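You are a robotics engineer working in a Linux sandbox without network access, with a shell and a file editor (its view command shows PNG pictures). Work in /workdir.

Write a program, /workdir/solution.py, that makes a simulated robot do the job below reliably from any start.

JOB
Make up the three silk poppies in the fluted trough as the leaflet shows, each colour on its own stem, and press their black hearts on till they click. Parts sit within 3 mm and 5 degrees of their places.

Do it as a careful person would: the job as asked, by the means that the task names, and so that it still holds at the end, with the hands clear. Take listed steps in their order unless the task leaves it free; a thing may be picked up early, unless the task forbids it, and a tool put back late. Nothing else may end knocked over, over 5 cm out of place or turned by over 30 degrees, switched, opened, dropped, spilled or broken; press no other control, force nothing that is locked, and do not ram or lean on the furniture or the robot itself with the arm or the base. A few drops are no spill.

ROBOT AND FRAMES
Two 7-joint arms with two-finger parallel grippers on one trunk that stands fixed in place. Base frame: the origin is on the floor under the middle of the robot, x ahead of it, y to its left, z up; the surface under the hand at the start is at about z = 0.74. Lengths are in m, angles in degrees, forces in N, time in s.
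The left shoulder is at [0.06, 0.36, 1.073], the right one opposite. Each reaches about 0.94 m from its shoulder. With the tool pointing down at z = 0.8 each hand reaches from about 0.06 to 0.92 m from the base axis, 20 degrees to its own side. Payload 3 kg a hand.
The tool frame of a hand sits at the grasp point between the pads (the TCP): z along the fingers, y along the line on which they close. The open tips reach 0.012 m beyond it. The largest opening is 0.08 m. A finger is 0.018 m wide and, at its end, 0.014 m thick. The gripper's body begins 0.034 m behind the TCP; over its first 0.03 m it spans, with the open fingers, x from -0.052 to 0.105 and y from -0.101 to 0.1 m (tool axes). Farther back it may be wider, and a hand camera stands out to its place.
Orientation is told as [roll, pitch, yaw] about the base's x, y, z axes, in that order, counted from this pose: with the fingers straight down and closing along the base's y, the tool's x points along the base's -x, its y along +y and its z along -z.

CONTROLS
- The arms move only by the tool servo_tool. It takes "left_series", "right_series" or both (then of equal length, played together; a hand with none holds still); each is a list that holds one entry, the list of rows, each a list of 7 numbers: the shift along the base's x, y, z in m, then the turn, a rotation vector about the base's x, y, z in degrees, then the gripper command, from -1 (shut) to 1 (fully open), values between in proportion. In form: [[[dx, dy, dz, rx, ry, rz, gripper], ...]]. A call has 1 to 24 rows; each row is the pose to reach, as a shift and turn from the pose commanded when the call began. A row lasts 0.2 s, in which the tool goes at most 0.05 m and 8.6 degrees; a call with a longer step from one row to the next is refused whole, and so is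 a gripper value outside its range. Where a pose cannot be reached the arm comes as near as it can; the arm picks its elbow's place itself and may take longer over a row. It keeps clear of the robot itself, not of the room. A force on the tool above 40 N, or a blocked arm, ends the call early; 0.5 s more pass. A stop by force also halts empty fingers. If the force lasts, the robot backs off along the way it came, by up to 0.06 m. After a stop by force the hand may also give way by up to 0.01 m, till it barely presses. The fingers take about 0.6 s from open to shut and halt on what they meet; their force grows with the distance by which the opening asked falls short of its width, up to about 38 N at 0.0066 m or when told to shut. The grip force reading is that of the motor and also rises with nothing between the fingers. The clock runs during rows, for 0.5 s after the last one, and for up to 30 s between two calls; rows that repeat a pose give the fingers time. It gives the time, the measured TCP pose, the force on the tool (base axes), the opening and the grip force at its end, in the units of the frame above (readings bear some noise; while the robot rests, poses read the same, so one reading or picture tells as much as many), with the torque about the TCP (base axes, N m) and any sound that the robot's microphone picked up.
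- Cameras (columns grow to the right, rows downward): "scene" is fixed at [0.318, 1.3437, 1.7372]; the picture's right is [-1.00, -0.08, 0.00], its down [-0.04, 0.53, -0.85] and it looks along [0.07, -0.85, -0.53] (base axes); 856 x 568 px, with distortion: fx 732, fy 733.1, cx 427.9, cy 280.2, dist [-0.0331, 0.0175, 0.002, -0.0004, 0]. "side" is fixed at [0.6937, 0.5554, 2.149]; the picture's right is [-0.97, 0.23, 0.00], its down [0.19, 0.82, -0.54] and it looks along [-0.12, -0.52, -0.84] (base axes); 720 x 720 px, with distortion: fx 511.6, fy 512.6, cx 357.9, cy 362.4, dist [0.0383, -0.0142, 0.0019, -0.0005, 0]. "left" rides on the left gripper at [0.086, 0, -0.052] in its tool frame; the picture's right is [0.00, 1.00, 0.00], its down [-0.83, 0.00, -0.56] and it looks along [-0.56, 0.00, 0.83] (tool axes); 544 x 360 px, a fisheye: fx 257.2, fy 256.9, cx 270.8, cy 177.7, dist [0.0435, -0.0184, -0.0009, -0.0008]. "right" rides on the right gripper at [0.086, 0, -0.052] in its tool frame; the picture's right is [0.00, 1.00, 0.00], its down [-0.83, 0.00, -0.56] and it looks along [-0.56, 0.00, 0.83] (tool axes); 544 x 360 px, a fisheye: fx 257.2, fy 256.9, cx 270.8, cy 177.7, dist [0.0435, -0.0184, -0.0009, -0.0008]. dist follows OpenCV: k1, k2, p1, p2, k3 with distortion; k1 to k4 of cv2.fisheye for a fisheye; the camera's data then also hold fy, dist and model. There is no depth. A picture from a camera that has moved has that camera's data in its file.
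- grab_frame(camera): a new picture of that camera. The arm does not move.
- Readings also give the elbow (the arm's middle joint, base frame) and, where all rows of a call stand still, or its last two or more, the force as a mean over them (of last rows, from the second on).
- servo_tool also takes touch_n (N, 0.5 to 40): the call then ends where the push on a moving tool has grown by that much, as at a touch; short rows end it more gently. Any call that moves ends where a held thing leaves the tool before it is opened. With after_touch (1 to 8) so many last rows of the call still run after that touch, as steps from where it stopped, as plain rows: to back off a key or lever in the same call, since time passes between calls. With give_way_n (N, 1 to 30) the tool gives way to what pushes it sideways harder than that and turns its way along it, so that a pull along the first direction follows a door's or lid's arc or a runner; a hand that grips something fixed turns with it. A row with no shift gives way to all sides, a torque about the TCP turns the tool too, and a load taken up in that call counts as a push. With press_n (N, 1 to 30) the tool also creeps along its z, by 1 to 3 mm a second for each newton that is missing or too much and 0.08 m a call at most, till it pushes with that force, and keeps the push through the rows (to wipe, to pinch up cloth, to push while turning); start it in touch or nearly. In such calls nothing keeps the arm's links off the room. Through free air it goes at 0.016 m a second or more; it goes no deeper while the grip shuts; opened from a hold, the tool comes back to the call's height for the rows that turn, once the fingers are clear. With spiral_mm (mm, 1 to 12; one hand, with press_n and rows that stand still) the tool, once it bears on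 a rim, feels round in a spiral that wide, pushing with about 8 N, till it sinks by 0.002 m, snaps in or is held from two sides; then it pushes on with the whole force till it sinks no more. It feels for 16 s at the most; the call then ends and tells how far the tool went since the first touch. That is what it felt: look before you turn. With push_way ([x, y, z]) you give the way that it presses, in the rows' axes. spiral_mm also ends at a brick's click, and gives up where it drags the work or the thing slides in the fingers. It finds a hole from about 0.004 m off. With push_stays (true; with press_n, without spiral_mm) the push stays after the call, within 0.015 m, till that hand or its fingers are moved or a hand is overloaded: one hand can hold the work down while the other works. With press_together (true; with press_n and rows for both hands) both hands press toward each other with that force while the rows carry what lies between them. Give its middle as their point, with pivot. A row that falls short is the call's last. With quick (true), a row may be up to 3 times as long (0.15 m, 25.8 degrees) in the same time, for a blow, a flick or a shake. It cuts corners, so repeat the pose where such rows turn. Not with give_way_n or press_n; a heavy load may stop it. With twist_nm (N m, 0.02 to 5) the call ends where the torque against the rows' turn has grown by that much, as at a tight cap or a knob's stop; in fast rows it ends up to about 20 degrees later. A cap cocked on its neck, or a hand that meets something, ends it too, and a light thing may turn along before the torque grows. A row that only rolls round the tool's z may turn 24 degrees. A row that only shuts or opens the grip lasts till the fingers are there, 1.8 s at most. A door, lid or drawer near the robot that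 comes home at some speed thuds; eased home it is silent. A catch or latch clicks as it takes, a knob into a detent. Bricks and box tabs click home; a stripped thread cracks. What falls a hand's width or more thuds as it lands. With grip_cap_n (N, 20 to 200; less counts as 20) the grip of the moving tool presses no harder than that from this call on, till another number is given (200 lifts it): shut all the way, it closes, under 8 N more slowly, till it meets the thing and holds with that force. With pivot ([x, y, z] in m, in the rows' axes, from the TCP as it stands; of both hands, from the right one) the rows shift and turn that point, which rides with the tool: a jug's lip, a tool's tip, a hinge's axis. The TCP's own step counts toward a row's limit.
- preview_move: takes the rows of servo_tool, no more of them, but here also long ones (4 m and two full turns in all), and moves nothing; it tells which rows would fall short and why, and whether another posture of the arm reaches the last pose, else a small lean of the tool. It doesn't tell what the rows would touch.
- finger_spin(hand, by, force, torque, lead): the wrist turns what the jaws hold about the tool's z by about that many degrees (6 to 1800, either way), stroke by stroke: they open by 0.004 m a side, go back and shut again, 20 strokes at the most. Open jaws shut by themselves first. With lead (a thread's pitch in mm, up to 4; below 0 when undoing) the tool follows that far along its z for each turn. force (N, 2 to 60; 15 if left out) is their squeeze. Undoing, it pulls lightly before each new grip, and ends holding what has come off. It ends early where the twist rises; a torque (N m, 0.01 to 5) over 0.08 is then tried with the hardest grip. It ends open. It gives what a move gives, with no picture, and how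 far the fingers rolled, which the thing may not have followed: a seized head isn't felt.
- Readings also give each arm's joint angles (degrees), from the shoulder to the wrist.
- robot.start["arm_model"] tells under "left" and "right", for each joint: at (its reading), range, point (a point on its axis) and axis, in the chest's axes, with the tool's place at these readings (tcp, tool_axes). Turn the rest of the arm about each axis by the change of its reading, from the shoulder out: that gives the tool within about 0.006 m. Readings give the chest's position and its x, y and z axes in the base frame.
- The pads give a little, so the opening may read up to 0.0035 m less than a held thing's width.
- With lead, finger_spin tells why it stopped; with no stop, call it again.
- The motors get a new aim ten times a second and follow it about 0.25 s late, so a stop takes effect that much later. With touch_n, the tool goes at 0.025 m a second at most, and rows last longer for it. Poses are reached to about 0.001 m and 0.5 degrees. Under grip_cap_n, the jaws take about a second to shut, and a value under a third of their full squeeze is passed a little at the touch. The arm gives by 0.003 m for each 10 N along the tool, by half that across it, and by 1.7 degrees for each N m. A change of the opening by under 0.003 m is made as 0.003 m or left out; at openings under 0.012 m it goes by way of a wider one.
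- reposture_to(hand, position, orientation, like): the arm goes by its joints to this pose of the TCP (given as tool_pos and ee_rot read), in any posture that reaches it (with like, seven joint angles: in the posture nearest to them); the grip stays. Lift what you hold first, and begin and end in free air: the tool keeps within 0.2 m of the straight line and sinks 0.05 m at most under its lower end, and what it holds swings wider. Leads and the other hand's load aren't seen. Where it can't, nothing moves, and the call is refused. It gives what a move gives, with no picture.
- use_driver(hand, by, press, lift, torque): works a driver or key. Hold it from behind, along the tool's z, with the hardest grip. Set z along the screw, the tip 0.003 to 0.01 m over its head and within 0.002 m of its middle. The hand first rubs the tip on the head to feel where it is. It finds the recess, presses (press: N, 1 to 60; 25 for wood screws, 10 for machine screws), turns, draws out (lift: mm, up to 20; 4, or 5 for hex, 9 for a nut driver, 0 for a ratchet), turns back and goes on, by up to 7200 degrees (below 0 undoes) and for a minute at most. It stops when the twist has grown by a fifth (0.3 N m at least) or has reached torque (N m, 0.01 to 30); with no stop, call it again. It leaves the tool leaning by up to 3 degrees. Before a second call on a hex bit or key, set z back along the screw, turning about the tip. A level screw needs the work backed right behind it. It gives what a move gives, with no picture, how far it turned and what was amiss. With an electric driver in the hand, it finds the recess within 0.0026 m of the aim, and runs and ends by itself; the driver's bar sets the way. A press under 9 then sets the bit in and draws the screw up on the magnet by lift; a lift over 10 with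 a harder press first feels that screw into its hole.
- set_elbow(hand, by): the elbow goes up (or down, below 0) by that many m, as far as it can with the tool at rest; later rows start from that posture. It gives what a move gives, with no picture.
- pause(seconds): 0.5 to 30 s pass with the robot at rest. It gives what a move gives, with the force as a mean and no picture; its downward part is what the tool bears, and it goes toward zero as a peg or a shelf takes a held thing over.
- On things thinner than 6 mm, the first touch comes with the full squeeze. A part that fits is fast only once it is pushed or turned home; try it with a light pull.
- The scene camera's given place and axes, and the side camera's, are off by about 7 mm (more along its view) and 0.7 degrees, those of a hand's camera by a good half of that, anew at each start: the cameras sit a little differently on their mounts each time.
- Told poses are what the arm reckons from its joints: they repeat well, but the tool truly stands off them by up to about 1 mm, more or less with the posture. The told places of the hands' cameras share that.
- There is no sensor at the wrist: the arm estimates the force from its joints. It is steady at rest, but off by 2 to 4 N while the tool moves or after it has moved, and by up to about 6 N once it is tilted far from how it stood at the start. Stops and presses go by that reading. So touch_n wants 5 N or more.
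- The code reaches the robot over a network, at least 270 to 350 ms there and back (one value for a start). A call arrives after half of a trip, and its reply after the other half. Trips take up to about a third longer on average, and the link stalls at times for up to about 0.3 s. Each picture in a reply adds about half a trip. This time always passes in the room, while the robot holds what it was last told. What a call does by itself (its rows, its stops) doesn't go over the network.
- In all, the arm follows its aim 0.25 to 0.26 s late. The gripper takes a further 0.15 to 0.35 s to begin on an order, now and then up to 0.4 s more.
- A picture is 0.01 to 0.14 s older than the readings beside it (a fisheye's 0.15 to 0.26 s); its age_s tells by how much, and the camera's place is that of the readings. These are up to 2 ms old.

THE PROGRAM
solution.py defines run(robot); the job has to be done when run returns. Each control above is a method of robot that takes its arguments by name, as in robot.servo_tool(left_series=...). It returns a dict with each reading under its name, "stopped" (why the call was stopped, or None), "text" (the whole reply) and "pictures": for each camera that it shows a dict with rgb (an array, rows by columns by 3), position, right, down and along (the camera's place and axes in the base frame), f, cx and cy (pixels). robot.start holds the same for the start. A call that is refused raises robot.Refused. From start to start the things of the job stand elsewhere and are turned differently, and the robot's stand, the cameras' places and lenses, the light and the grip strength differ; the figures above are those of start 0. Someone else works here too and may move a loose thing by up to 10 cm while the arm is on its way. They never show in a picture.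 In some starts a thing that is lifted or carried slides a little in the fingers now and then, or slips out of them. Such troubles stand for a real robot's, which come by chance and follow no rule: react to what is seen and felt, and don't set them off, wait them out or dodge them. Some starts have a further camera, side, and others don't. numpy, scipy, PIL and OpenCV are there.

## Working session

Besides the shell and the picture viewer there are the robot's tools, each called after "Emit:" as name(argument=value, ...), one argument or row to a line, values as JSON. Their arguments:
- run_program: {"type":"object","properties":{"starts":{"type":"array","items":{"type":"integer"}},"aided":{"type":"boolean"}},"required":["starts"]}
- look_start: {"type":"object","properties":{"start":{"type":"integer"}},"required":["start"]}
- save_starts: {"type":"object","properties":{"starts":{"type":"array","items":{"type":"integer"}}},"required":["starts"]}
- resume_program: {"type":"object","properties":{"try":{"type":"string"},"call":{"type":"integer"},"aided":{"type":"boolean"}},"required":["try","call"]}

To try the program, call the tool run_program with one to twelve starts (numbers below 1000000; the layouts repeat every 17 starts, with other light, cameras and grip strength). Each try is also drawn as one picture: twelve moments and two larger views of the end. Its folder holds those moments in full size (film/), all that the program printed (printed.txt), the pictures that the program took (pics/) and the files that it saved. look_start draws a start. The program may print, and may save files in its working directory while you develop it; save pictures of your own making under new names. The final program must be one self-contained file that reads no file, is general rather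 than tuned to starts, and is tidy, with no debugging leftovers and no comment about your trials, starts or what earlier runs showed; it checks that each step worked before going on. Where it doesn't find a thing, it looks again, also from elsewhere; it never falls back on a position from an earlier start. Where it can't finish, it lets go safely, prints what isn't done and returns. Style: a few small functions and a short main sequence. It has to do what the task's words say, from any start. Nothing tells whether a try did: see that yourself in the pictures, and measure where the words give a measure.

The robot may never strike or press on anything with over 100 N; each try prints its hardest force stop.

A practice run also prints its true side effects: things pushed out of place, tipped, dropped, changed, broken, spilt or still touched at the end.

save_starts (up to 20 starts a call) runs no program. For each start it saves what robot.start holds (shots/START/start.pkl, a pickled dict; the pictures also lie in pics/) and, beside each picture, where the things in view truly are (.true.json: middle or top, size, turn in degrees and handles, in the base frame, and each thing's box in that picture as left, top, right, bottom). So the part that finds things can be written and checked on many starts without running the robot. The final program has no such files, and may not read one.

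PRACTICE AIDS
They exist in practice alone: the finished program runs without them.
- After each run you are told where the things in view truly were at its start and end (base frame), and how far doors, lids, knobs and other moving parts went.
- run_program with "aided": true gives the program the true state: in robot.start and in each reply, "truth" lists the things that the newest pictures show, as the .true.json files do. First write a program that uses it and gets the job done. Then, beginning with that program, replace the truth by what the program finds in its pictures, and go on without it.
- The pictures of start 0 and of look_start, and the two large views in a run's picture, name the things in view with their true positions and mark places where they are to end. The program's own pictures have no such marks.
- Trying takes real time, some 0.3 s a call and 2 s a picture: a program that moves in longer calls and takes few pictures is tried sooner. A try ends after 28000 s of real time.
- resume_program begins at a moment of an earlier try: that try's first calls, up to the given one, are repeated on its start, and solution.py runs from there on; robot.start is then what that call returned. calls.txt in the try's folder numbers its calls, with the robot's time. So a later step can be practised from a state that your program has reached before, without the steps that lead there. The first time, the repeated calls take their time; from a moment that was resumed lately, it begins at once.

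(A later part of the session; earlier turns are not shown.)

```bash
cd /workdir && cat src/f_bench.py src/g_plan.py
```

```text
# ---------------------------------------------------------------- what stands where

HOLE_TOP, HOLE_DEPTH = 0.0525, 0.0345
STEM_FLOORS = [TABLE + 0.004, TABLE + HOLE_TOP - HOLE_DEPTH]  # in the rack and in the trough
FLOWERS = [("medium stem", "blue", 0.085), ("long stem", "cream", 0.0), ("short stem", "red", -0.085)]
STEPS = ["stem", "leaves", "calyx", "ring", "cup", "heart"]
TURN = {"leaves": 25, "ring": 0, "cup": 36}                                           # against the trough
CARRY = {"leaves": 0.0315, "calyx": 0.024, "ring": 0.016, "cup": 0.011, "heart": 0.0045}  # down the stem, before letting go
SEAT = {"calyx": 0.027, "ring": 0.018, "cup": 0.013, "heart": 0.009}                    # under the stem's top
COLLAR = {"short stem": 0.0655, "medium stem": 0.0765, "long stem": 0.088}


class Flower:
    """`parts` are the things that are in place, the stem first; `along` is its hole's place in the trough."""

    def __init__(self, stem, colour, along):
        self.stem, self.colour, self.along, self.parts = stem, colour, along, []
        self.arm, self.clicked = None, False

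    def __str__(self):
        return f"{self.colour} poppy"

    def needs(self, step):
        return self.stem if step == "stem" else step, self.colour if step in ("ring", "cup") else "black" if step == "heart" else "green"

    def has(self, step):
        return len(self.parts) > STEPS.index(step)

    def top(self):
        return np.append(self.parts[0].pose[:2, 3], self.seat("stem") + SHAPES[self.stem].height)

    def seat(self, kind):
        """The height at which a part's foot comes to rest."""
        on_stem = 0 if "stem" in kind else COLLAR[self.stem] if kind == "leaves" else SHAPES[self.stem].height - SEAT[kind]
        return TABLE + HOLE_TOP - HOLE_DEPTH + on_stem


class Bench:
    """`home` is the trough's own place while it is slid aside; `mirages` are places where a part only seemed to be."""

    def __init__(self, robot):
        self.robot, self.arms = robot, [Arm(robot, "left"), Arm(robot, "right")]
        self.flowers = [Flower(*flower) for flower in FLOWERS]
        self.trough, self.rack, self.leaflet = Thing("trough", "cream"), Thing("rack", "cream"), Thing("leaflet", "white")
        self.parts = [Thing(*flower.needs(step)) for step in STEPS for flower in self.flowers]
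        self.home, self.mirages, self.mishap = None, [], False

    @property
    def mounted(self):
        return [part for flower in self.flowers for part in flower.parts]

    @property
    def loose(self):
        return [part for part in self.parts if part not in self.mounted]

    def hole(self, along):
        return place(self.trough.pose, (along, 0, HOLE_TOP))

    def leaflet_yaw(self, part):
        return yaw_of(self.trough.pose) + TURN.get(part.kind, 0)

    def in_sight(self, kind, colour):
        things = [thing for thing in self.loose if (thing.kind, thing.colour) == (kind, colour) and thing.pose is not None]
        if not things:
            raise Trouble(f"the {colour} {kind} is not to be seen")
        return things

    def points(self, *skip):
        """Points on everything that could be in the way."""
        skip = [*skip, *(arm.held for arm in self.arms)]
        things = [self.trough, self.rack, self.leaflet, *self.parts]
        return np.concatenate([np.full((1, 3), 9.0)] + [thing.points() for thing in things if thing.pose is not None and thing not in skip])

    def holder(self):
        return next((arm for arm in self.arms if arm.held), None)

    def find_trough(self, tours):
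        score, foam = max((sighting for views in tours for sighting in sightings(views, Thing("foam", "green"))),
                          key=lambda sighting: sighting[0], default=(0, None))
        if score < 0.35:
            raise Trouble("the trough is not to be seen")
        pose = frame((*foam.pose[:2, 3], TABLE), wrap(yaw_of(foam.pose) + 90, 180) - 90)
        if self.trough.pose is None or np.abs(place(pose, self.trough.shape.sparse) - self.trough.points()).max() > 0.008:
            self.move_trough(pose)

    def move_trough(self, pose):
        for part in self.mounted:
            part.pose = pose @ np.linalg.inv(self.trough.pose) @ part.pose
        self.trough.pose = pose

    def find_leaflet(self, views):
        """The leaflet is told by the red and the blue poppy that are printed side by side near its lower edge."""
        best = 0.8
        reds, blues = (list(sightings(views, Thing("disc", colour))) for colour in ("red", "blue"))
        for (red_score, red), (blue_score, blue) in itertools.product(reds, blues):
            across = (red.pose - blue.pose)[:2, 3]
            score = red_score + blue_score - 50 * abs(np.linalg.norm(across) - 0.127)
            if score > best and across[1] > 0.09:
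                best, yaw = score, np.degrees(np.arctan2(-across[0], across[1]))
                self.leaflet.pose = frame((*red.pose[:2, 3], TABLE), yaw) @ frame((-0.024, 0.036, 0))
        if self.leaflet.pose is None:
            raise Trouble("the leaflet is not to be seen")

    def can_be(self, thing):
        """Whether a thing can be where it seems to be: within reach, and clear of all that is known already."""
        middle = place(thing.pose, UP * min(thing.shape.hold, thing.shape.height / 2))
        large = [other for other in (self.leaflet, self.trough, self.rack) if other.pose is not None]
        under = [other for other in large if other.covers(middle, SHAPES[thing.kind].width / 3)]
        stands = "stem" in thing.kind and not thing.shape.turn
        return (min(np.linalg.norm((middle - arm.shoulder)[:2]) for arm in self.arms) < 0.91
                and np.linalg.norm(self.points() - middle, axis=1).min() > 0.011
                and (self.leaflet not in under and (bool(under) or self.rack.pose is None) if stands else not under))

    def doubts(self, thing):
        """How often a part has been looked for here in vain."""
        return sum(np.linalg.norm((thing.pose[:3, 3] - mirage)[:2]) < 0.015 for mirage in self.mirages)

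    def masks(self, thing):
        """The known things that this one could be mistaken for, as clouds of points."""
        alike = [other for other in (self.rack, self.trough, *self.loose) if other.colour == thing.colour and other.pose is not None]
        return [self.leaflet.points(), place(self.trough.pose, SHAPES["foam"].sparse), *(other.points() for other in alike)]

    def find_loose(self, tours):
        """Gives each loose thing the best sighting of its kind that nothing else accounts for.
        Those that may have fallen over come last, and are looked for in every attitude."""
        tours = [[view.without(*(part.points() for part in self.mounted)) for view in views] for views in tours]
        upset = {str(thing) for thing in self.loose if thing.upset}
        for thing in self.loose:
            thing.pose, thing.upset = None, True
        for name, alike in itertools.groupby(sorted(self.loose, key=lambda thing: str(thing) in upset), str):
            alike = list(alike)
            models, masks = (attitudes(alike[0]), self.masks(alike[0])) if name in upset else (attitudes(alike[0])[:1], [])
            found = [sighting for views in tours for model in models
                     for sighting in sightings([view.without(*masks) for view in views], model)]
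            for score, seen in sorted(found, key=lambda sighting: 0.15 * self.doubts(sighting[1]) - sighting[0]):
                if alike and score > 0.32 and self.can_be(seen):
                    thing = alike.pop()
                    thing.pose, thing.shape, thing.upset = seen.pose, seen.shape, name in upset or score < 0.45
            self.find_rack()

    def find_rack(self):
        """The rack is what the three stems first stand in."""
        feet = [thing.pose[:3, 3] for thing in self.loose if "stem" in thing.kind and thing.pose is not None]
        if self.rack.pose is None and len(feet) == 3:
            row = max((a - b for a, b in itertools.combinations(feet, 2)), key=np.linalg.norm)
            self.rack.pose = frame((*np.mean(feet, 0)[:2], TABLE), np.degrees(np.arctan2(row[1], row[0])))

    def free_spots(self, part):
        """Bare places at which a part can be set down: two that both hands reach, and one to either side."""
        places = BENCH[::5, ::5].reshape(-1, 3)
        free = np.minimum(cKDTree(self.points(part)[:, :2]).query(places[:, :2])[0], 0.085) - (places[:, 0] < 0.595)
        found = []
        for wish in ((0.64, 0.06), (0.64, -0.06), (0.7, 0.3), (0.7, -0.3)):
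            best = np.argmax(free - 0.3 * np.linalg.norm(places[:, :2] - wish, axis=1))
            found += [places[best]] if free[best] > 0.04 else []
            free -= np.linalg.norm(places - places[best], axis=1) < 0.05
        return found


def rest_pose(arm, y=0.4):
    return tool_frame((0.62 if arm.held else 0.57, arm.sign * y, 1.02), 0, 12)


def steer(bench, arm, end, gap=None):
    """Takes the hand to a pose by the lowest way that keeps clear of everything."""
    start, points = arm.pose, bench.points()
    tree, opening = cKDTree(points), max(gap or 0, arm.read("finger_gap"))

    def clear(pose):
        room = arm.clearance(pose, opening, points) if arm.slack(pose) > -0.004 else -1
        return min(room, tree.query(place(pose @ arm.grip, arm.held.shape.sparse))[0].min()) if arm.held else room

    def margin(route):
        return min(clear(pose) - min(0.025, *(room + 0.2 * np.linalg.norm((pose - near)[:3, 3]) for near, room in ends))
                   for pose in arm.path(route, 0.015))

    if clear(end) <= 0:
        raise Trouble(f"the {arm.side} hand has no room where it should go")
    ends = [(pose, clear(pose) - 0.004) for pose in (start, end)]
    routes = [[end]] if np.linalg.norm((end - start)[:3, 3]) < 0.1 or min(start[2, 3], end[2, 3]) > 0.87 else []
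    for back, height in itertools.product((0, 0.08, 0.16), np.arange(0.88, 1.17, 0.04)):
        over = [arm.within(shifted(pose, (-back * (pose[0, 3] > 0.64), 0, max(height - pose[2, 3], 0)))) for pose in (start, end)]
        routes.append([*over, end])
    route = next((route for route in routes if margin(route) > 0), None) or max(routes, key=margin)
    if margin(route) < -0.015:
        raise Trouble(f"the {arm.side} hand has no clear way")
    arm.raise_elbow()
    arm.arrive(*route, gap=gap)


def travel(bench, arm, end, gap=None):
    """Takes the hand to a pose, once the other hand is out of the way."""
    for other in bench.arms:
        if other is not arm and np.linalg.norm((other.pose - rest_pose(other))[:3, 3]) > 0.02:
            steer(bench, other, rest_pose(other))
    steer(bench, arm, end, gap)


def without_held(view, arm):
    return view.without(place(view.tool @ arm.grip, arm.held.shape.sparse * [1.15, 1.15, 1])) if arm.held else view


def survey(bench, sideways=0.0):
    """Looks over the bench with the hands that are free: for the trough and, with both, for everything else."""
    tours = []
    for arm in [arm for arm in bench.arms if not arm.held]:
        views = []
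        for y in (0.08, 0.24, 0.4):
            travel(bench, arm, rest_pose(arm, y + sideways), OPEN)
            views.append(arm.look())
        tours.append(arm.calibrate(views) if arm.white is None else views)
    bench.find_trough(tours)
    if len(tours) == 2:
        bench.find_leaflet(tours[0] + tours[1])
        bench.find_loose(tours)


# ---------------------------------------------------------------- choosing a grip and a way

HOVER, ASIDE, ABOVE = 0.035, 0.035, 0.007
TILTS, NOTCH = np.array([-45, -40, -30, -20, -10, 0, 5, 10, 15, 20, 25, 30, 35]), 4
HEADINGS = wrap(np.arange(0, 360, NOTCH))
LEANING = np.outer(TILTS == -45, HEADINGS == 0) | np.outer(TILTS == 35, HEADINGS == -180)
ENOUGH = 2


class Site:
    """A place at which a thing is gripped or let go, with the height over it from which the hand looks."""

    def __init__(self, bench, thing, pose, hover=None, skip=(), flower=None):
        self.thing, self.pose, self.flower = thing, pose, flower
        self.hover = hover or (0.055 if "stem" in thing.kind else HOVER)
        self.points = bench.points(thing, *skip)
        self.points = self.points[np.linalg.norm(self.points - pose[:3, 3], axis=1) < 0.45]

    def tool(self, heading, tilt):
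        """The grip from just above; a part that has fallen is taken with the lowest corner of the fingertips."""
        shape = self.thing.shape
        tool = tool_frame(place(self.pose, UP * shape.hold) + UP * ABOVE, heading, tilt)
        corner = place(tool, (0.009 * np.sign(tilt), 0, 0.012))
        if shape.turn:
            return shifted(tool, (*self.pose[:2, 3], TABLE + max(0.0003, shape.hold - 0.008)) - corner)
        return shifted(tool, UP * max(TABLE + 0.0015 - corner[2], 0))

    def opening(self, tool):
        """How wide the fingers have to be to get round the thing."""
        local = place(np.linalg.inv(tool) @ self.pose, self.thing.shape.sparse)
        return min(2 * np.abs(local[np.abs(local[:, 0]) < 0.014, 1]).max(initial=0) + 0.013, OPEN)

    def lookouts(self, arm, tool):
        over = shifted(tool, UP * self.hover)
        return [arm.within(over @ frame(offset)) for offset in ((-0.045, 0, -0.055), (0, ASIDE, 0), (0, -ASIDE, 0))]

    def room(self, arm, tool):
        """How well the hand can work here like this: about the mm that it has to spare."""
        slack = min(arm.slack(tool), arm.slack(shifted(tool, UP * self.hover)))
        if slack < 0 or (self.flower and tilt_of(tool) < -4):
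            return -99
        opening = self.opening(tool)
        clear = arm.clearance(tool, opening, self.points)
        if clear > 0:
            clear = min(clear, *(min(arm.clearance(pose, opening, self.points), arm.slack(pose) + 0.024) for pose in self.lookouts(arm, tool)))
        awkward = abs(tilt_of(tool) - 15) / 8 + abs(arm.twist(tool)) / 50
        return min(1000 * clear, 10 + 600 * slack, 24) / (1 + awkward / 18)

    def rooms(self, arms):
        """The room for each arm, tilt and grip; a grip is the hand's heading, counted from the thing's."""
        tools = [[self.tool(grip + yaw_of(self.pose), tilt) for grip in HEADINGS] for tilt in TILTS]
        return np.array([[[self.room(arm, tool) for tool in row] for row in tools] for arm in arms])

    def best(self, arms, scores):
        """The arm and the tool's pose with the highest of these scores."""
        arm, tilt, grip = np.unravel_index(scores.argmax(), scores.shape)
        return arms[arm], self.tool(HEADINGS[grip] + yaw_of(self.pose), TILTS[tilt])

    def handiest(self, arms, upright=0, turn=0):
        """The arm and the tool's pose that suit best, also for turning the thing by this angle.
        On a poppy, the arm that last worked there knows best where it is."""
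        rooms = self.rooms(arms)
        scores = grippable(self.thing, np.min([by_grip(rooms, angle) for angle in np.linspace(0, turn, 4)], 0))
        scores *= np.reshape([0.5 if self.flower and arm is not self.flower.arm else 1 for arm in arms], (-1, 1, 1))
        return self.best(arms, np.where(scores > ENOUGH, scores - upright * TILTS[:, None], scores - 99))


def by_grip(rooms, turn):
    """The rooms for each grip, once the thing is turned by this angle."""
    return np.roll(rooms, -int(round(turn / NOTCH)), 2)


def grippable(thing, rooms):
    """The rooms, less for grips in which the pads would turn the thing: leaves are best taken between their blades,
    petals where they are narrowest, and what lies on its side across its axis."""
    if thing.shape.spin == 360:
        return np.where(wrap(HEADINGS, 180) == 0, rooms, -99)
    if thing.shape.spin == 72:
        return rooms * (1 - np.abs(wrap(HEADINGS, 36)) / 50)
    askew = np.abs(wrap(HEADINGS, 180)) * (thing.kind == "leaves")
    return np.where(askew > 60, -99, rooms * np.where(askew > 25, 0.35, 1 - askew / 250))


def goal_site(bench, flower, thing):
    if "stem" in thing.kind:
        return Site(bench, thing, frame(bench.hole(flower.along) - UP * HOLE_DEPTH), flower=flower)
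    pose = frame(flower.top() - UP * CARRY[thing.kind], bench.leaflet_yaw(thing))
    return Site(bench, thing, pose, HOVER + CARRY[thing.kind], flower.parts, flower)


def ways_aside(bench, thing, stations=None, onward=24):
    """Ways to leave the thing at these sites, or on the bare table; `onward` is the room, by grip, for the leg after."""
    found, onward = [], grippable(thing, onward)
    for station in [Site(bench, thing, frame(spot)) for spot in bench.free_spots(thing)] if stations is None else stations:
        rooms = station.rooms(bench.arms)
        found += [(station, yaw, by_grip(rooms, yaw), 0.45 * np.minimum(by_grip(rooms, yaw), onward).max()) for yaw in HEADINGS]
    return found


def ways(bench, flower, thing):
    """Each place and turn at which the thing may be let go, as (site, yaw, rooms by grip, how good the way on is).
    To be gripped anew, a stem can be left in an empty hole, and any other part on the table.
    A part that is still tipped over is left so that the hand can lean far over its top."""
    if thing.shape.fall > 20:
        return None, ways_aside(bench, thing, onward=24 * LEANING)
    goal, spin = goal_site(bench, flower, thing), thing.shape.spin or NOTCH
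    rooms, holes = goal.rooms(bench.arms), None
    found = [(goal, yaw_of(goal.pose) + turn, by_grip(rooms, turn), 99) for turn in range(0, 360, spin)]
    if "stem" in thing.kind:
        holes = [goal_site(bench, other, thing) for other in bench.flowers if other is not flower and not other.parts]
    return goal, found + ways_aside(bench, thing, holes, np.max([way[2] for way in found], 0))


def both(first, second):
    """The lesser of two rooms, and a little more where the other one is ample."""
    return np.minimum(first, second) * (1 + np.clip(first, 0, 24) / 200) * (1 + np.clip(second, 0, 24) / 200)


def choose_grip(bench, things, found):
    """Of these things, the one that is best taken, as (score, site, arm, tool)."""
    onward = np.max([both(rooms, worth) for _, _, rooms, worth in found], 0)
    choices = []
    for thing in things:
        site = Site(bench, thing, thing.pose)
        scores = both(grippable(thing, site.rooms(bench.arms)), onward)
        choices.append((scores.max(), site, *site.best(bench.arms, scores)))
    return best_of(choices)


def righted_grip(thing, tool):
    """How a fallen part will sit in this tool, counted in the frame that it has once it is turned up."""
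    lying = frame(place(thing.pose, UP * thing.shape.hold), heading_of(tool) + 180 * (tilt_of(tool) > 0), thing.shape.turn)
    return np.linalg.inv(tool) @ lying @ frame(-UP * thing.shape.righted.hold)


def choose_righting(bench, flower, thing):
    """The best grip on a fallen part, as (score, site, arm, tool): the hand leans one way to take it, and the other way
    to put it down. A stem can go straight to its hole; the others are first stood on the table."""
    site, righted, choices = Site(bench, thing, thing.pose), Thing(thing.kind, thing.colour, shape=thing.shape.righted), []
    stations = [goal_site(bench, flower, righted)] if "stem" in thing.kind else [
        Site(bench, righted, frame(spot), skip=[thing]) for spot in bench.free_spots(thing)]
    sides = range(0, 360, {360: 360, 72: 36, 0: 12}[thing.shape.spin])
    for arm, tilt in itertools.product(bench.arms, [*range(-58, -8, 3), *range(10, 38, 3)]):
        tools = [site.tool(yaw_of(thing.pose) + side + 180 * (tilt > 0), tilt) for side in sides]
        here, tool = best_of((site.room(arm, tool), tool) for tool in tools)
        upright = np.linalg.inv(righted_grip(thing, tool))
        onward = max(station.room(arm, frame(station.pose[:3, 3], yaw) @ upright) for station in stations for yaw in HEADINGS[::2])
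        choices.append((both(here, onward), site, arm, tool))
    return best_of(choices)


def choose_drop(arm, found):
    """The best place for what the arm holds, and the thing's pose there."""
    def score(way):
        return both(way[0].room(arm, frame(way[0].pose[:3, 3], way[1]) @ np.linalg.inv(arm.grip)), way[3])
    site, yaw, _, _ = best = max(found, key=score)
    if score(best) < ENOUGH:
        raise Trouble(f"there is no room to put the {arm.held} anywhere")
    return site, frame(site.pose[:3, 3], yaw)


def choose_trough_grip(bench, shift):
    """The best grip for sliding the trough by this much, as (room, arm, tool): across its middle, or across an end."""
    trough, others = bench.trough, bench.points(bench.trough, *bench.mounted)
    passing = np.concatenate([others - share * shift for share in np.linspace(0.1, 1, 10)])
    if trough.covers(passing, 0.004) or (trough.points() + shift)[:, 0].min() < 0.575:
        return -99, None, None
    points, choices = np.concatenate([bench.points(), passing]), []
    for arm, along, side, tilt in itertools.product(bench.arms, (0, -0.116, 0.116), (0, 180), (10, 30, 44, 48)):
        tool = tool_frame(place(trough.pose, (along, 0, 0.051)), yaw_of(trough.pose) + side, tilt)
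        room = min(arm.clearance(tool, OPEN, points), arm.slack(tool), arm.slack(shifted(tool, shift)))
        choices.append((min(1000 * room, 5) - abs(arm.twist(tool)) / 500 - tilt / 200, arm, tool))
    return best_of(choices)
```

```bash
cd /workdir && cat src/h_work.py
```

```text
# ---------------------------------------------------------------- taking and placing

PECKS = sorted(((1.2 * ahead + 0.6 * (across % 2), 1.04 * across) for ahead in range(-4, 5) for across in range(-2, 3)),
               key=lambda offset: np.hypot(offset[0], 1.8 * offset[1]))  # ahead and across, in mm
SLIDES = sorted((np.array([x, y, 0]) / 100 for x in range(-12, 5, 2) for y in range(-14, 15, 2) if x or y), key=np.linalg.norm)


def look_at(bench, arm, site, tool):
    """Three views of a site: from high above, and from either side of the way down to it."""
    views = []
    for lookout in site.lookouts(arm, tool):
        travel(bench, arm, lookout, None if arm.held else site.opening(tool))
        views.append(arm.look())
    return views


def best_fit(views, thing, pose, spread):
    """Petals are nearly alike, so each of the five is tried in front."""
    turns = spins(pose, 360, 72) if thing.shape.spin == 72 else [pose]
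    return max((fit(views, thing, turn, spread) for turn in turns), key=lambda result: result[1])


def locate(views, thing, height=3, least=0.4):
    """Finds a thing again near where it was, in close views, to a fraction of a mm."""
    lean = 2 if "stem" in thing.kind else 0
    yaws = range(-10, 11, 1 if thing.kind == "foam" else 10) if thing.shape.spin else [0]
    turns = [thing.pose @ frame(yaw=yaw) for yaw in yaws]
    pose, _ = search(views, thing, turns, grid(13, 1.3))
    pose, _ = search(views, thing, [pose], grid(4, 1, height))
    pose, share = best_fit(views, thing, pose, (3, 3, height, lean, lean, 6 * bool(thing.shape.spin)))
    if share < least:
        raise Trouble(f"the {thing} is not where it was")
    return pose


def best_turn(views, thing, pose, shifts):
    """The pads may turn a thing all the way to its nearest firm grip."""
    yaws = np.arange(-70, 71, 5) if thing.kind == "leaves" else np.arange(-18, 19, 2)
    return search(views, thing, [pose @ frame(yaw=yaw) for yaw in yaws], shifts)[0]


def after_slide(views, thing, pose, spread):
    """The best fit if the thing has slid down, swung or turned between the pads."""
    middle = place(pose, UP * thing.shape.hold)
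    swings = np.linspace(-1, 1, 21) * (5 if "stem" in thing.kind else 30)
    drops = np.outer(np.arange(-0.016, 0.0021, 0.001), UP)
    pose, _ = search(views, thing, [turned(pose, (0, swing, 0), middle) for swing in swings], drops)
    pose = best_turn(views, thing, pose, drops / 5) if thing.shape.spin else pose
    return fit(views, thing, fit(views, thing, pose, spread)[0], spread)


def feel_grip(arm, views, just_gripped=False):
    """Measures how the held thing sits in the fingers. Spreads count from the hand: ahead, across and up."""
    thing, level = arm.held, tool_frame((0, 0, 0), 0, tilt_of(views[-1].tool))
    views = [view.seen_from(view.tool @ np.linalg.inv(level)) for view in views if abs(view.gap - views[-1].gap) < 0.0004]
    before, is_stem, spin = level @ arm.grip, "stem" in thing.kind, bool(thing.shape.spin)
    if just_gripped:
        spread = (0.3, 1, 0.3, 2, 1, 0) if is_stem else (0.15, 1, 0.7, 0.3, 0.3, 8 * spin)
        pose, share = fit(views, thing, before, spread)
        other, better = fit(views, thing, best_turn(views, thing, before, grid(0, 1)), spread) if spin else (pose, share)
    else:
        pose, share = fit(views, thing, before, (0.3, 0.3, 0.3, 1, 3, 0) if is_stem else (0.03, 0.3, 0.7, 0.3, 0.2, 2 * spin))
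        other, better = after_slide(views, thing, before, (1, 0.3, 2, 1, 6, 0) if is_stem else (0.6, 0.3, 3, 0.5, 4, 4 * spin))
    if 1 - better < 0.75 * (1 - share):
        pose, share = other, better
    if is_stem and not just_gripped:
        foot = Thing("foot", "green")
        pose, _ = search(views[:1], foot, [pose], np.outer(np.arange(-0.012, 0.012, 0.0005), (1, 0, 0)))
        pose, _ = fit(views[:1], foot, pose, (2, 0.3, 0, 0, 0, 0), (3, 2, 1.5))
    arm.grip = np.linalg.inv(level) @ pose
    return share


def close_on(arm, site, tool, force):
    """Goes down to a thing from over it and grips it."""
    arm.arrive(shifted(tool, UP * site.hover), gap=site.opening(tool))
    arm.arrive(shifted(tool, UP * 0.006), tool, step=0.012)
    arm.squeeze(site.thing, force)


def open_and_rise(arm, rise, by=0.014):
    arm.go(gap=arm.read("finger_gap") + by)
    arm.arrive(shifted(arm.pose, UP * rise), step=0.015)


def slide(bench, shift):
    """Slides the trough over the table. It drags behind and turns a little, so it is looked at before and after."""
    def look_over(tool):
        travel(bench, arm, shifted(tool @ back, UP * 0.07), OPEN)
        return locate([arm.look()], Thing("foam", "green", bench.trough.pose), 0.3, 0.25)

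    room, arm, tool = choose_trough_grip(bench, shift)
    if room < ENOUGH:
        raise Trouble("there is no room to slide the trough")
    back, start = frame((0, 0, -0.06)), bench.trough.pose
    before = look_over(tool)
    tool = before @ np.linalg.inv(start) @ tool
    arm.arrive(tool @ back, tool, step=0.012)
    arm.squeeze(bench.trough, 200)
    arm.go(shifted(tool, shift + 0.005 * unit(shift)), shifted(tool, shift), step=0.005)
    bench.move_trough(shifted(start, shift))
    arm.go(gap=OPEN)
    arm.go(arm.pose @ back, step=0.012)
    bench.move_trough(look_over(shifted(tool, shift)) @ np.linalg.inv(before) @ start)


def make_room(bench, choose, score):
    """Where there is little room, slides the trough aside if that makes for more, and no farther than it takes."""
    here, best = bench.trough.pose, (max(score + 2, ENOUGH), None)
    for shift in SLIDES if score < 5 else []:
        if best[0] < 10 and choose_trough_grip(bench, shift)[0] > ENOUGH:
            bench.move_trough(shifted(here, shift))
            best = best_of([best, (choose()[0], shift)])
            bench.move_trough(here)
    if best[1] is not None:
        bench.home = here if bench.home is None else bench.home
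        slide(bench, best[1])
        raise Trouble("the trough was in the way and has been slid aside")


def grasp(bench, choose):
    """Looks closely at the thing that `choose` picks out and grips it; returns the arm, the site and the pose seen."""
    for _ in range(3):
        score, site, arm, tool = choose()
        make_room(bench, choose, score)
        thing = site.thing
        if score < ENOUGH:
            raise Trouble(f"there is no room to take the {thing} to its place")
        seen = locate(look_at(bench, arm, site, tool), thing, least=0.25 if thing.upset else 0.4)
        floors = STEM_FLOORS if "stem" in thing.kind and not thing.upset else [TABLE]
        thing.pose = shifted(seen, UP * min(np.subtract(floors, seen[2, 3]), key=abs))
        heading = heading_of(tool) + wrap(yaw_of(seen) - yaw_of(site.pose), 36) * (thing.shape.spin == 360)
        site = Site(bench, thing, thing.pose)
        tool = site.tool(heading, tilt_of(tool))
        if site.room(arm, tool) > 1:
            close_on(arm, site, tool, 20 if SHAPES[thing.kind].spin else 200)
            arm.held, arm.doubt = thing, False
            return arm, site, seen
    raise Trouble(f"the {thing} lies closer to something than it seemed")


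def pick(bench, things, found):
    """Takes up the handiest of these things."""
    arm, site, seen = grasp(bench, lambda: choose_grip(bench, things, found))
    view = arm.look()
    arm.grip = np.linalg.inv(view.tool) @ seen
    arm.grip[1, 3] -= place(arm.grip, UP * arm.held.shape.hold)[1]
    feel_grip(arm, [view], just_gripped=True)
    arm.sag = (view.tool @ arm.grip - site.pose)[2, 3]
    arm.arrive(shifted(arm.pose, UP * site.hover), step=0.015)


def examine(bench, thing):
    """Looks from close by how a part lies that may have fallen over."""
    def over(height):
        return Site(bench, Thing("ring", "red"), shifted(thing.pose, UP * height), hover=0.025, skip=[thing])

    def choose():
        return best_of((site.rooms(bench.arms).max() - 100 * height, site) for height in (0.025, 0.06) for site in [over(height)])

    score, site = choose()
    make_room(bench, choose, score)
    bench.mirages.append(thing.pose[:3, 3])
    arm, tool = site.handiest(bench.arms)
    views = look_at(bench, arm, site, tool)
    score, pose, shape = best_of((score + share, pose, model.shape) for model in attitudes(thing)
                                 for pose, score, share in [lay_over(views, model, thing.pose[:3, 3])])
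    if score < 0.8:
        raise Trouble(f"the {thing} is not where it seemed to be")
    bench.mirages.pop()
    thing.pose, thing.shape, thing.upset = pose, shape, bool(shape.fall)


def pick_fallen(bench, flower, thing):
    """Takes up a part that has fallen over, so that it can be put down more upright."""
    arm, site, _ = grasp(bench, lambda: choose_righting(bench, flower, thing))
    arm.grip, arm.sag, arm.doubt = righted_grip(thing, arm.pose), 0, "stem" not in thing.kind
    thing.shape = thing.shape.righted
    arm.arrive(shifted(arm.pose, UP * site.hover), step=0.01)


def mouth(bench, site, views):
    """The point at which the held thing's foot has to enter: a hole's middle, or the top of a stem."""
    kind, flower = site.thing.kind, site.flower
    if "stem" in kind:
        target = Thing("eyelet", "white", frame(bench.hole(flower.along)))
    else:
        in_red = flower.colour == "red" and kind in ("cup", "heart")
        target = Thing(f"tip for {kind}", "not red" if in_red else "deep green", frame(flower.top()))
    return np.append(locate(views, target, 0.3 if "stem" in kind else 3, 0.18)[:2, 3], target.pose[2, 3])


def aim(bench, arm, site, pose, depth):
    """Brings the held thing just over its place; returns the tool's pose at which it is about to enter."""
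    tool, foot_views = pose @ np.linalg.inv(arm.grip), []
    if "stem" in arm.held.kind:  # its foot shows only against the table, not against the foam
        travel(bench, arm, arm.within(shifted(tool, bench.trough.pose[:3, :3] @ (0, -0.085, site.hover))))
        foot_views.append(arm.look())
    views = look_at(bench, arm, site, tool)
    for closer in (True, False):
        share = feel_grip(arm, foot_views + views)
        entry = mouth(bench, site, [without_held(view, arm) for view in views]) + UP * arm.sag
        tool = frame(entry, yaw_of(pose)) @ np.linalg.inv(arm.grip)
        if share < 0.2 or arm.clearance(shifted(tool, -UP * depth), site.opening(tool), site.points) < 0.001:
            arm.doubt = True
            raise Trouble(f"the {arm.held} sits too badly in the fingers")
        if closer:
            arm.arrive(shifted(tool, UP * (site.hover - depth)), shifted(tool, UP * 0.008), step=0.02)
            views.append(arm.look())
    return tool


def peck(arm, tool, depth, offsets):
    """Dips the held thing into its place, trying round about where it meets a rim; tells whether it went in.
    Leaves also have to get past the shoulder under the stem's tip."""
    enough = depth - 0.0025 if arm.held.kind == "leaves" else depth / 2
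    for ahead, across in offsets:
        start = shifted(tool, frame(yaw=heading_of(tool))[:3, :3] @ (ahead, across, 0) / 1000)
        arm.arrive(shifted(start, UP * 0.004))
        arm.go(shifted(start, -UP * 0.0045), step=0.004)
        lag = arm.lag()
        if lag < 0.0022 and depth > 0.005:
            arm.go(shifted(start, -UP * depth), step=0.005, touch_n=9)
        if lag < 0.0022 and start[2, 3] - arm.read("tool_pos")[2] > enough:
            return True
        arm.go(shifted(start, UP * (0.004 if lag < 0.007 else 0.016)))
        if lag > 0.007:
            break
    return False


def thread(bench, arm, site, pose):
    """Puts the held part on its stem, or the held stem in its hole. A stem swings in the fingers when it meets
    a rim, so it is measured anew after each dip; leaves have the least play, so their dips lie closer together."""
    is_stem = "stem" in arm.held.kind
    depth = HOLE_DEPTH - 0.001 if is_stem else CARRY[arm.held.kind]
    rounds = [0.62 * np.array(PECKS[:count]) for count in (9, 25)] if arm.held.kind == "leaves" else [PECKS[:3], PECKS[:9], PECKS[:19]]
    for offsets in [[offset] for offset in PECKS[:9]] if is_stem else rounds:
        if peck(arm, aim(bench, arm, site, pose, depth), depth, offsets):
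            return
    arm.doubt = True
    raise Trouble(f"the {arm.held} does not go in")


def set_down(bench, arm, site, pose):
    """Stands the held part on the table."""
    travel(bench, arm, shifted(pose @ np.linalg.inv(arm.grip), UP * site.hover))
    if not arm.held.upset:
        feel_grip(arm, [arm.look()])
    tool = shifted(pose @ np.linalg.inv(arm.grip), UP * (arm.sag + 0.0005))
    arm.go(shifted(tool, UP * 0.015), tool, step=0.005, touch_n=9)


def put(bench, arm, found):
    """Leaves what the arm holds at the best of these places; returns that site.
    A part that slips out right over its place may well have landed there."""
    thing, (site, pose) = arm.held, choose_drop(arm, found)
    try:
        (thread if site.flower else set_down)(bench, arm, site, pose)
    except Trouble:
        if arm.grips(thing) or np.linalg.norm((arm.pose @ arm.grip - pose)[:2, 3]) > 0.01:
            raise
        thing.upset = True
    thing.pose, arm.held = shifted(arm.pose @ arm.grip, -UP * arm.sag), None
    open_and_rise(arm, site.hover, 0.007 if thing.kind == "heart" else 0.014)
    return site


# ---------------------------------------------------------------- checking and finishing

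LAID_LOW = -80  # the tilt at which the fingers reach in under the petals


def look_from_front(bench, point, rise=0.1):
    """Two views of a point of a poppy, steep enough to show it against the table rather than the leaflet."""
    arm = min(bench.arms, key=lambda arm: np.linalg.norm(arm.pose[:3, 3] - point) + (arm.sign * point[1] < -0.1))
    heading, views = yaw_of(bench.trough.pose) + 90, []
    for aside in (0.055 * arm.sign, -0.055 * arm.sign):
        travel(bench, arm, arm.within(tool_frame(place(frame(point, heading), (-0.09, aside, rise)), heading, 15)), OPEN)
        views.append(arm.look())
    return views


def check_seat(bench, flower, part):
    """Looks whether the part sits where it belongs, and notes how it is turned there."""
    seat = frame((*part.pose[:2, 3], flower.seat(part.kind)), yaw_of(part.pose))
    model, proud = (Thing("crown", "yellow"), 0.003) if part.kind == "heart" else (part, 0)
    for rise in (0.055, 0.03, 0.1) if part.kind == "cup" else (0.1, 0.06, 0.14):
        views = look_from_front(bench, place(seat, UP * part.shape.hold), rise)
        pose, _ = search(views, model, spins(shifted(seat, UP * proud), model.shape.spin, 6), grid(4, 1.3, 8 if proud else 4))
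        pose, share = best_fit(views, model, pose, (2, 2, 3, 1, 1, 5 * bool(model.shape.spin)))
        if share > 0.35 and abs(pose[2, 3] - seat[2, 3] - proud) < 0.005 + proud:
            part.pose = frame(seat[:3, 3], yaw_of(pose))
            return True
    return False


def find_turn(bench, flower, part):
    """By how much a part has to be turned to stand as the leaflet shows."""
    if not check_seat(bench, flower, part):
        raise Trouble(f"the {part} is not to be seen in its place")
    return wrap(bench.leaflet_yaw(part) - yaw_of(part.pose), part.shape.spin)


def site_on(bench, flower, part):
    """A part of a poppy is gripped a little higher than on the table, to keep the fingertips off the one below."""
    return Site(bench, part, shifted(part.pose, UP * 0.003), skip=flower.parts, flower=flower)


def turn_part(bench, site, angle):
    """Grips a part of a poppy and turns it a little."""
    arm, tool = site.handiest(bench.arms, upright=0.2, turn=angle)
    end = turned(tool, UP * angle, site.pose[:3, 3])
    if min(site.room(arm, tool), site.room(arm, end)) < 1:
        raise Trouble(f"there is no room to turn the {site.thing}")
    travel(bench, arm, shifted(tool, UP * site.hover), site.opening(tool))
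    close_on(arm, site, tool, 20)
    arm.go(end)
    open_and_rise(arm, site.hover)


def press_heart(bench, flower, lean):
    """Bears on the heart with the edge of the shut fingertips, draws the poppy back by its lean, and presses on,
    a few newtons at a time, till the heart clicks."""
    heart = flower.parts[-1]
    site = site_on(bench, flower, heart)
    arm, tool = site.handiest(bench.arms)
    heart.pose[:2, 3] = locate(look_at(bench, arm, site, tool), Thing("crown", "yellow", heart.pose), least=0.25)[:2, 3]
    _, tool = site.handiest([arm], upright=0.5)
    tool[:3, 3] = place(heart.pose, UP * heart.shape.height) - tool[:3, :3] @ (np.interp(tilt_of(tool), (0, 10), (0, 0.007)), 0, 0.012)
    travel(bench, arm, shifted(tool, UP * 0.04))
    arm.arrive(shifted(tool, UP * 0.035), gap=0, grip_cap_n=200)
    arm.arrive(shifted(tool, UP * 0.012), step=0.01)
    rest, snaps = arm.read("ft_force")[2], arm.snaps
    for depth in np.arange(-0.003, 0.025, 0.002):
        arm.go(shifted(tool, -UP * depth), step=0.004)
        bears = arm.lag() > 0.0015
        if bears and lean.any():
            tool, lean = shifted(tool, -lean), 0 * lean
            arm.go(shifted(tool, -UP * depth), step=0.002)
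        flower.clicked |= arm.snaps > snaps
        if (flower.clicked and not lean.any()) or arm.read("ft_force")[2] - rest > 30:
            break
    arm.go(shifted(tool, UP * 0.006), step=0.003)
    arm.go(shifted(tool, UP * 0.04), step=0.01)
    flower.clicked |= arm.snaps > snaps


def find_lean(bench, flower):
    """How far the poppy's heart stands from over its hole. Both are looked at alike, so the camera's errors cancel."""
    heart, hole = flower.parts[-1], bench.hole(flower.along)
    foot = locate(look_from_front(bench, hole), Thing("eyelet", "white", frame(hole)), least=0.25)[:3, 3]
    crown = Thing("crown", "yellow", heart.pose)
    lean = (locate(look_from_front(bench, place(heart.pose, UP * 0.021)), crown, least=0.25)[:3, 3] - foot) * [1, 1, 0]
    for part in flower.parts:
        part.pose[:2, 3] = (foot + lean * (part.pose[2, 3] - foot[2]) / (heart.pose[2, 3] - foot[2]))[:2]
    return lean


def blade_sweep(leaves, turn, farther, ahead):
    """The poses in which a corner of the shut fingertips, pointing `ahead`, pushes a blade round by this angle."""
    last, way, poses = ahead + wrap(yaw_of(leaves.pose) + turn + 90 - ahead, 180), np.sign(turn), []
    for push in last + way * np.linspace(-abs(turn) - 18, farther, 3 + int(abs(turn)) // 10):
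        tool = tool_frame(place(frame(leaves.pose[:3, 3], push), (-0.0064, -0.019 * way, 0.012)), ahead + 180, LAID_LOW)
        poses.append(tool @ frame((0, 0.014 * np.clip((push - ahead) / 5, -1, 1), -0.012)))
    back = frame(yaw=ahead)[:3, :3] @ (-0.05, 0, 0)
    return [shifted(poses[0], back), *poses, shifted(poses[-1], back)]


def push_leaves(bench, flower, turn, farther):
    """Under the petals there is no room to grip the leaves, so they are turned from the front, with the hand laid low.
    The wrist bends that way only if the fingers point to the arm's own side."""
    leaves, ahead = flower.parts[1], yaw_of(bench.trough.pose) + 90
    points = bench.points(leaves)

    def room(arm, heading):
        reaching = np.degrees(np.arctan2(*(leaves.pose[:3, 3] - arm.shoulder)[1::-1]))
        return min((arm.sign * (heading - reaching) - 10) / 2000, *(min(arm.clearance(pose, 0, points), arm.slack(pose) / 2)
                                                                    for pose in blade_sweep(leaves, turn, farther, heading)))

    arm, heading = max(itertools.product(bench.arms, ahead + np.arange(-30, 31, 5)), key=lambda choice: room(*choice))
    if room(arm, heading) < 0.001:
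        raise Trouble("there is no room to turn the leaves")
    sweep = blade_sweep(leaves, turn, farther, heading)
    front = tool_frame(place(frame(leaves.pose[:3, 3], heading), (-0.15, 0, 0.08)), heading + 180, -20)
    travel(bench, arm, front, 0)
    arm.arrive(sweep[0], sweep[1], step=0.012)
    arm.arrive(*sweep[2:-1], step=0.002)
    arm.arrive(sweep[-1], front, step=0.012)
```

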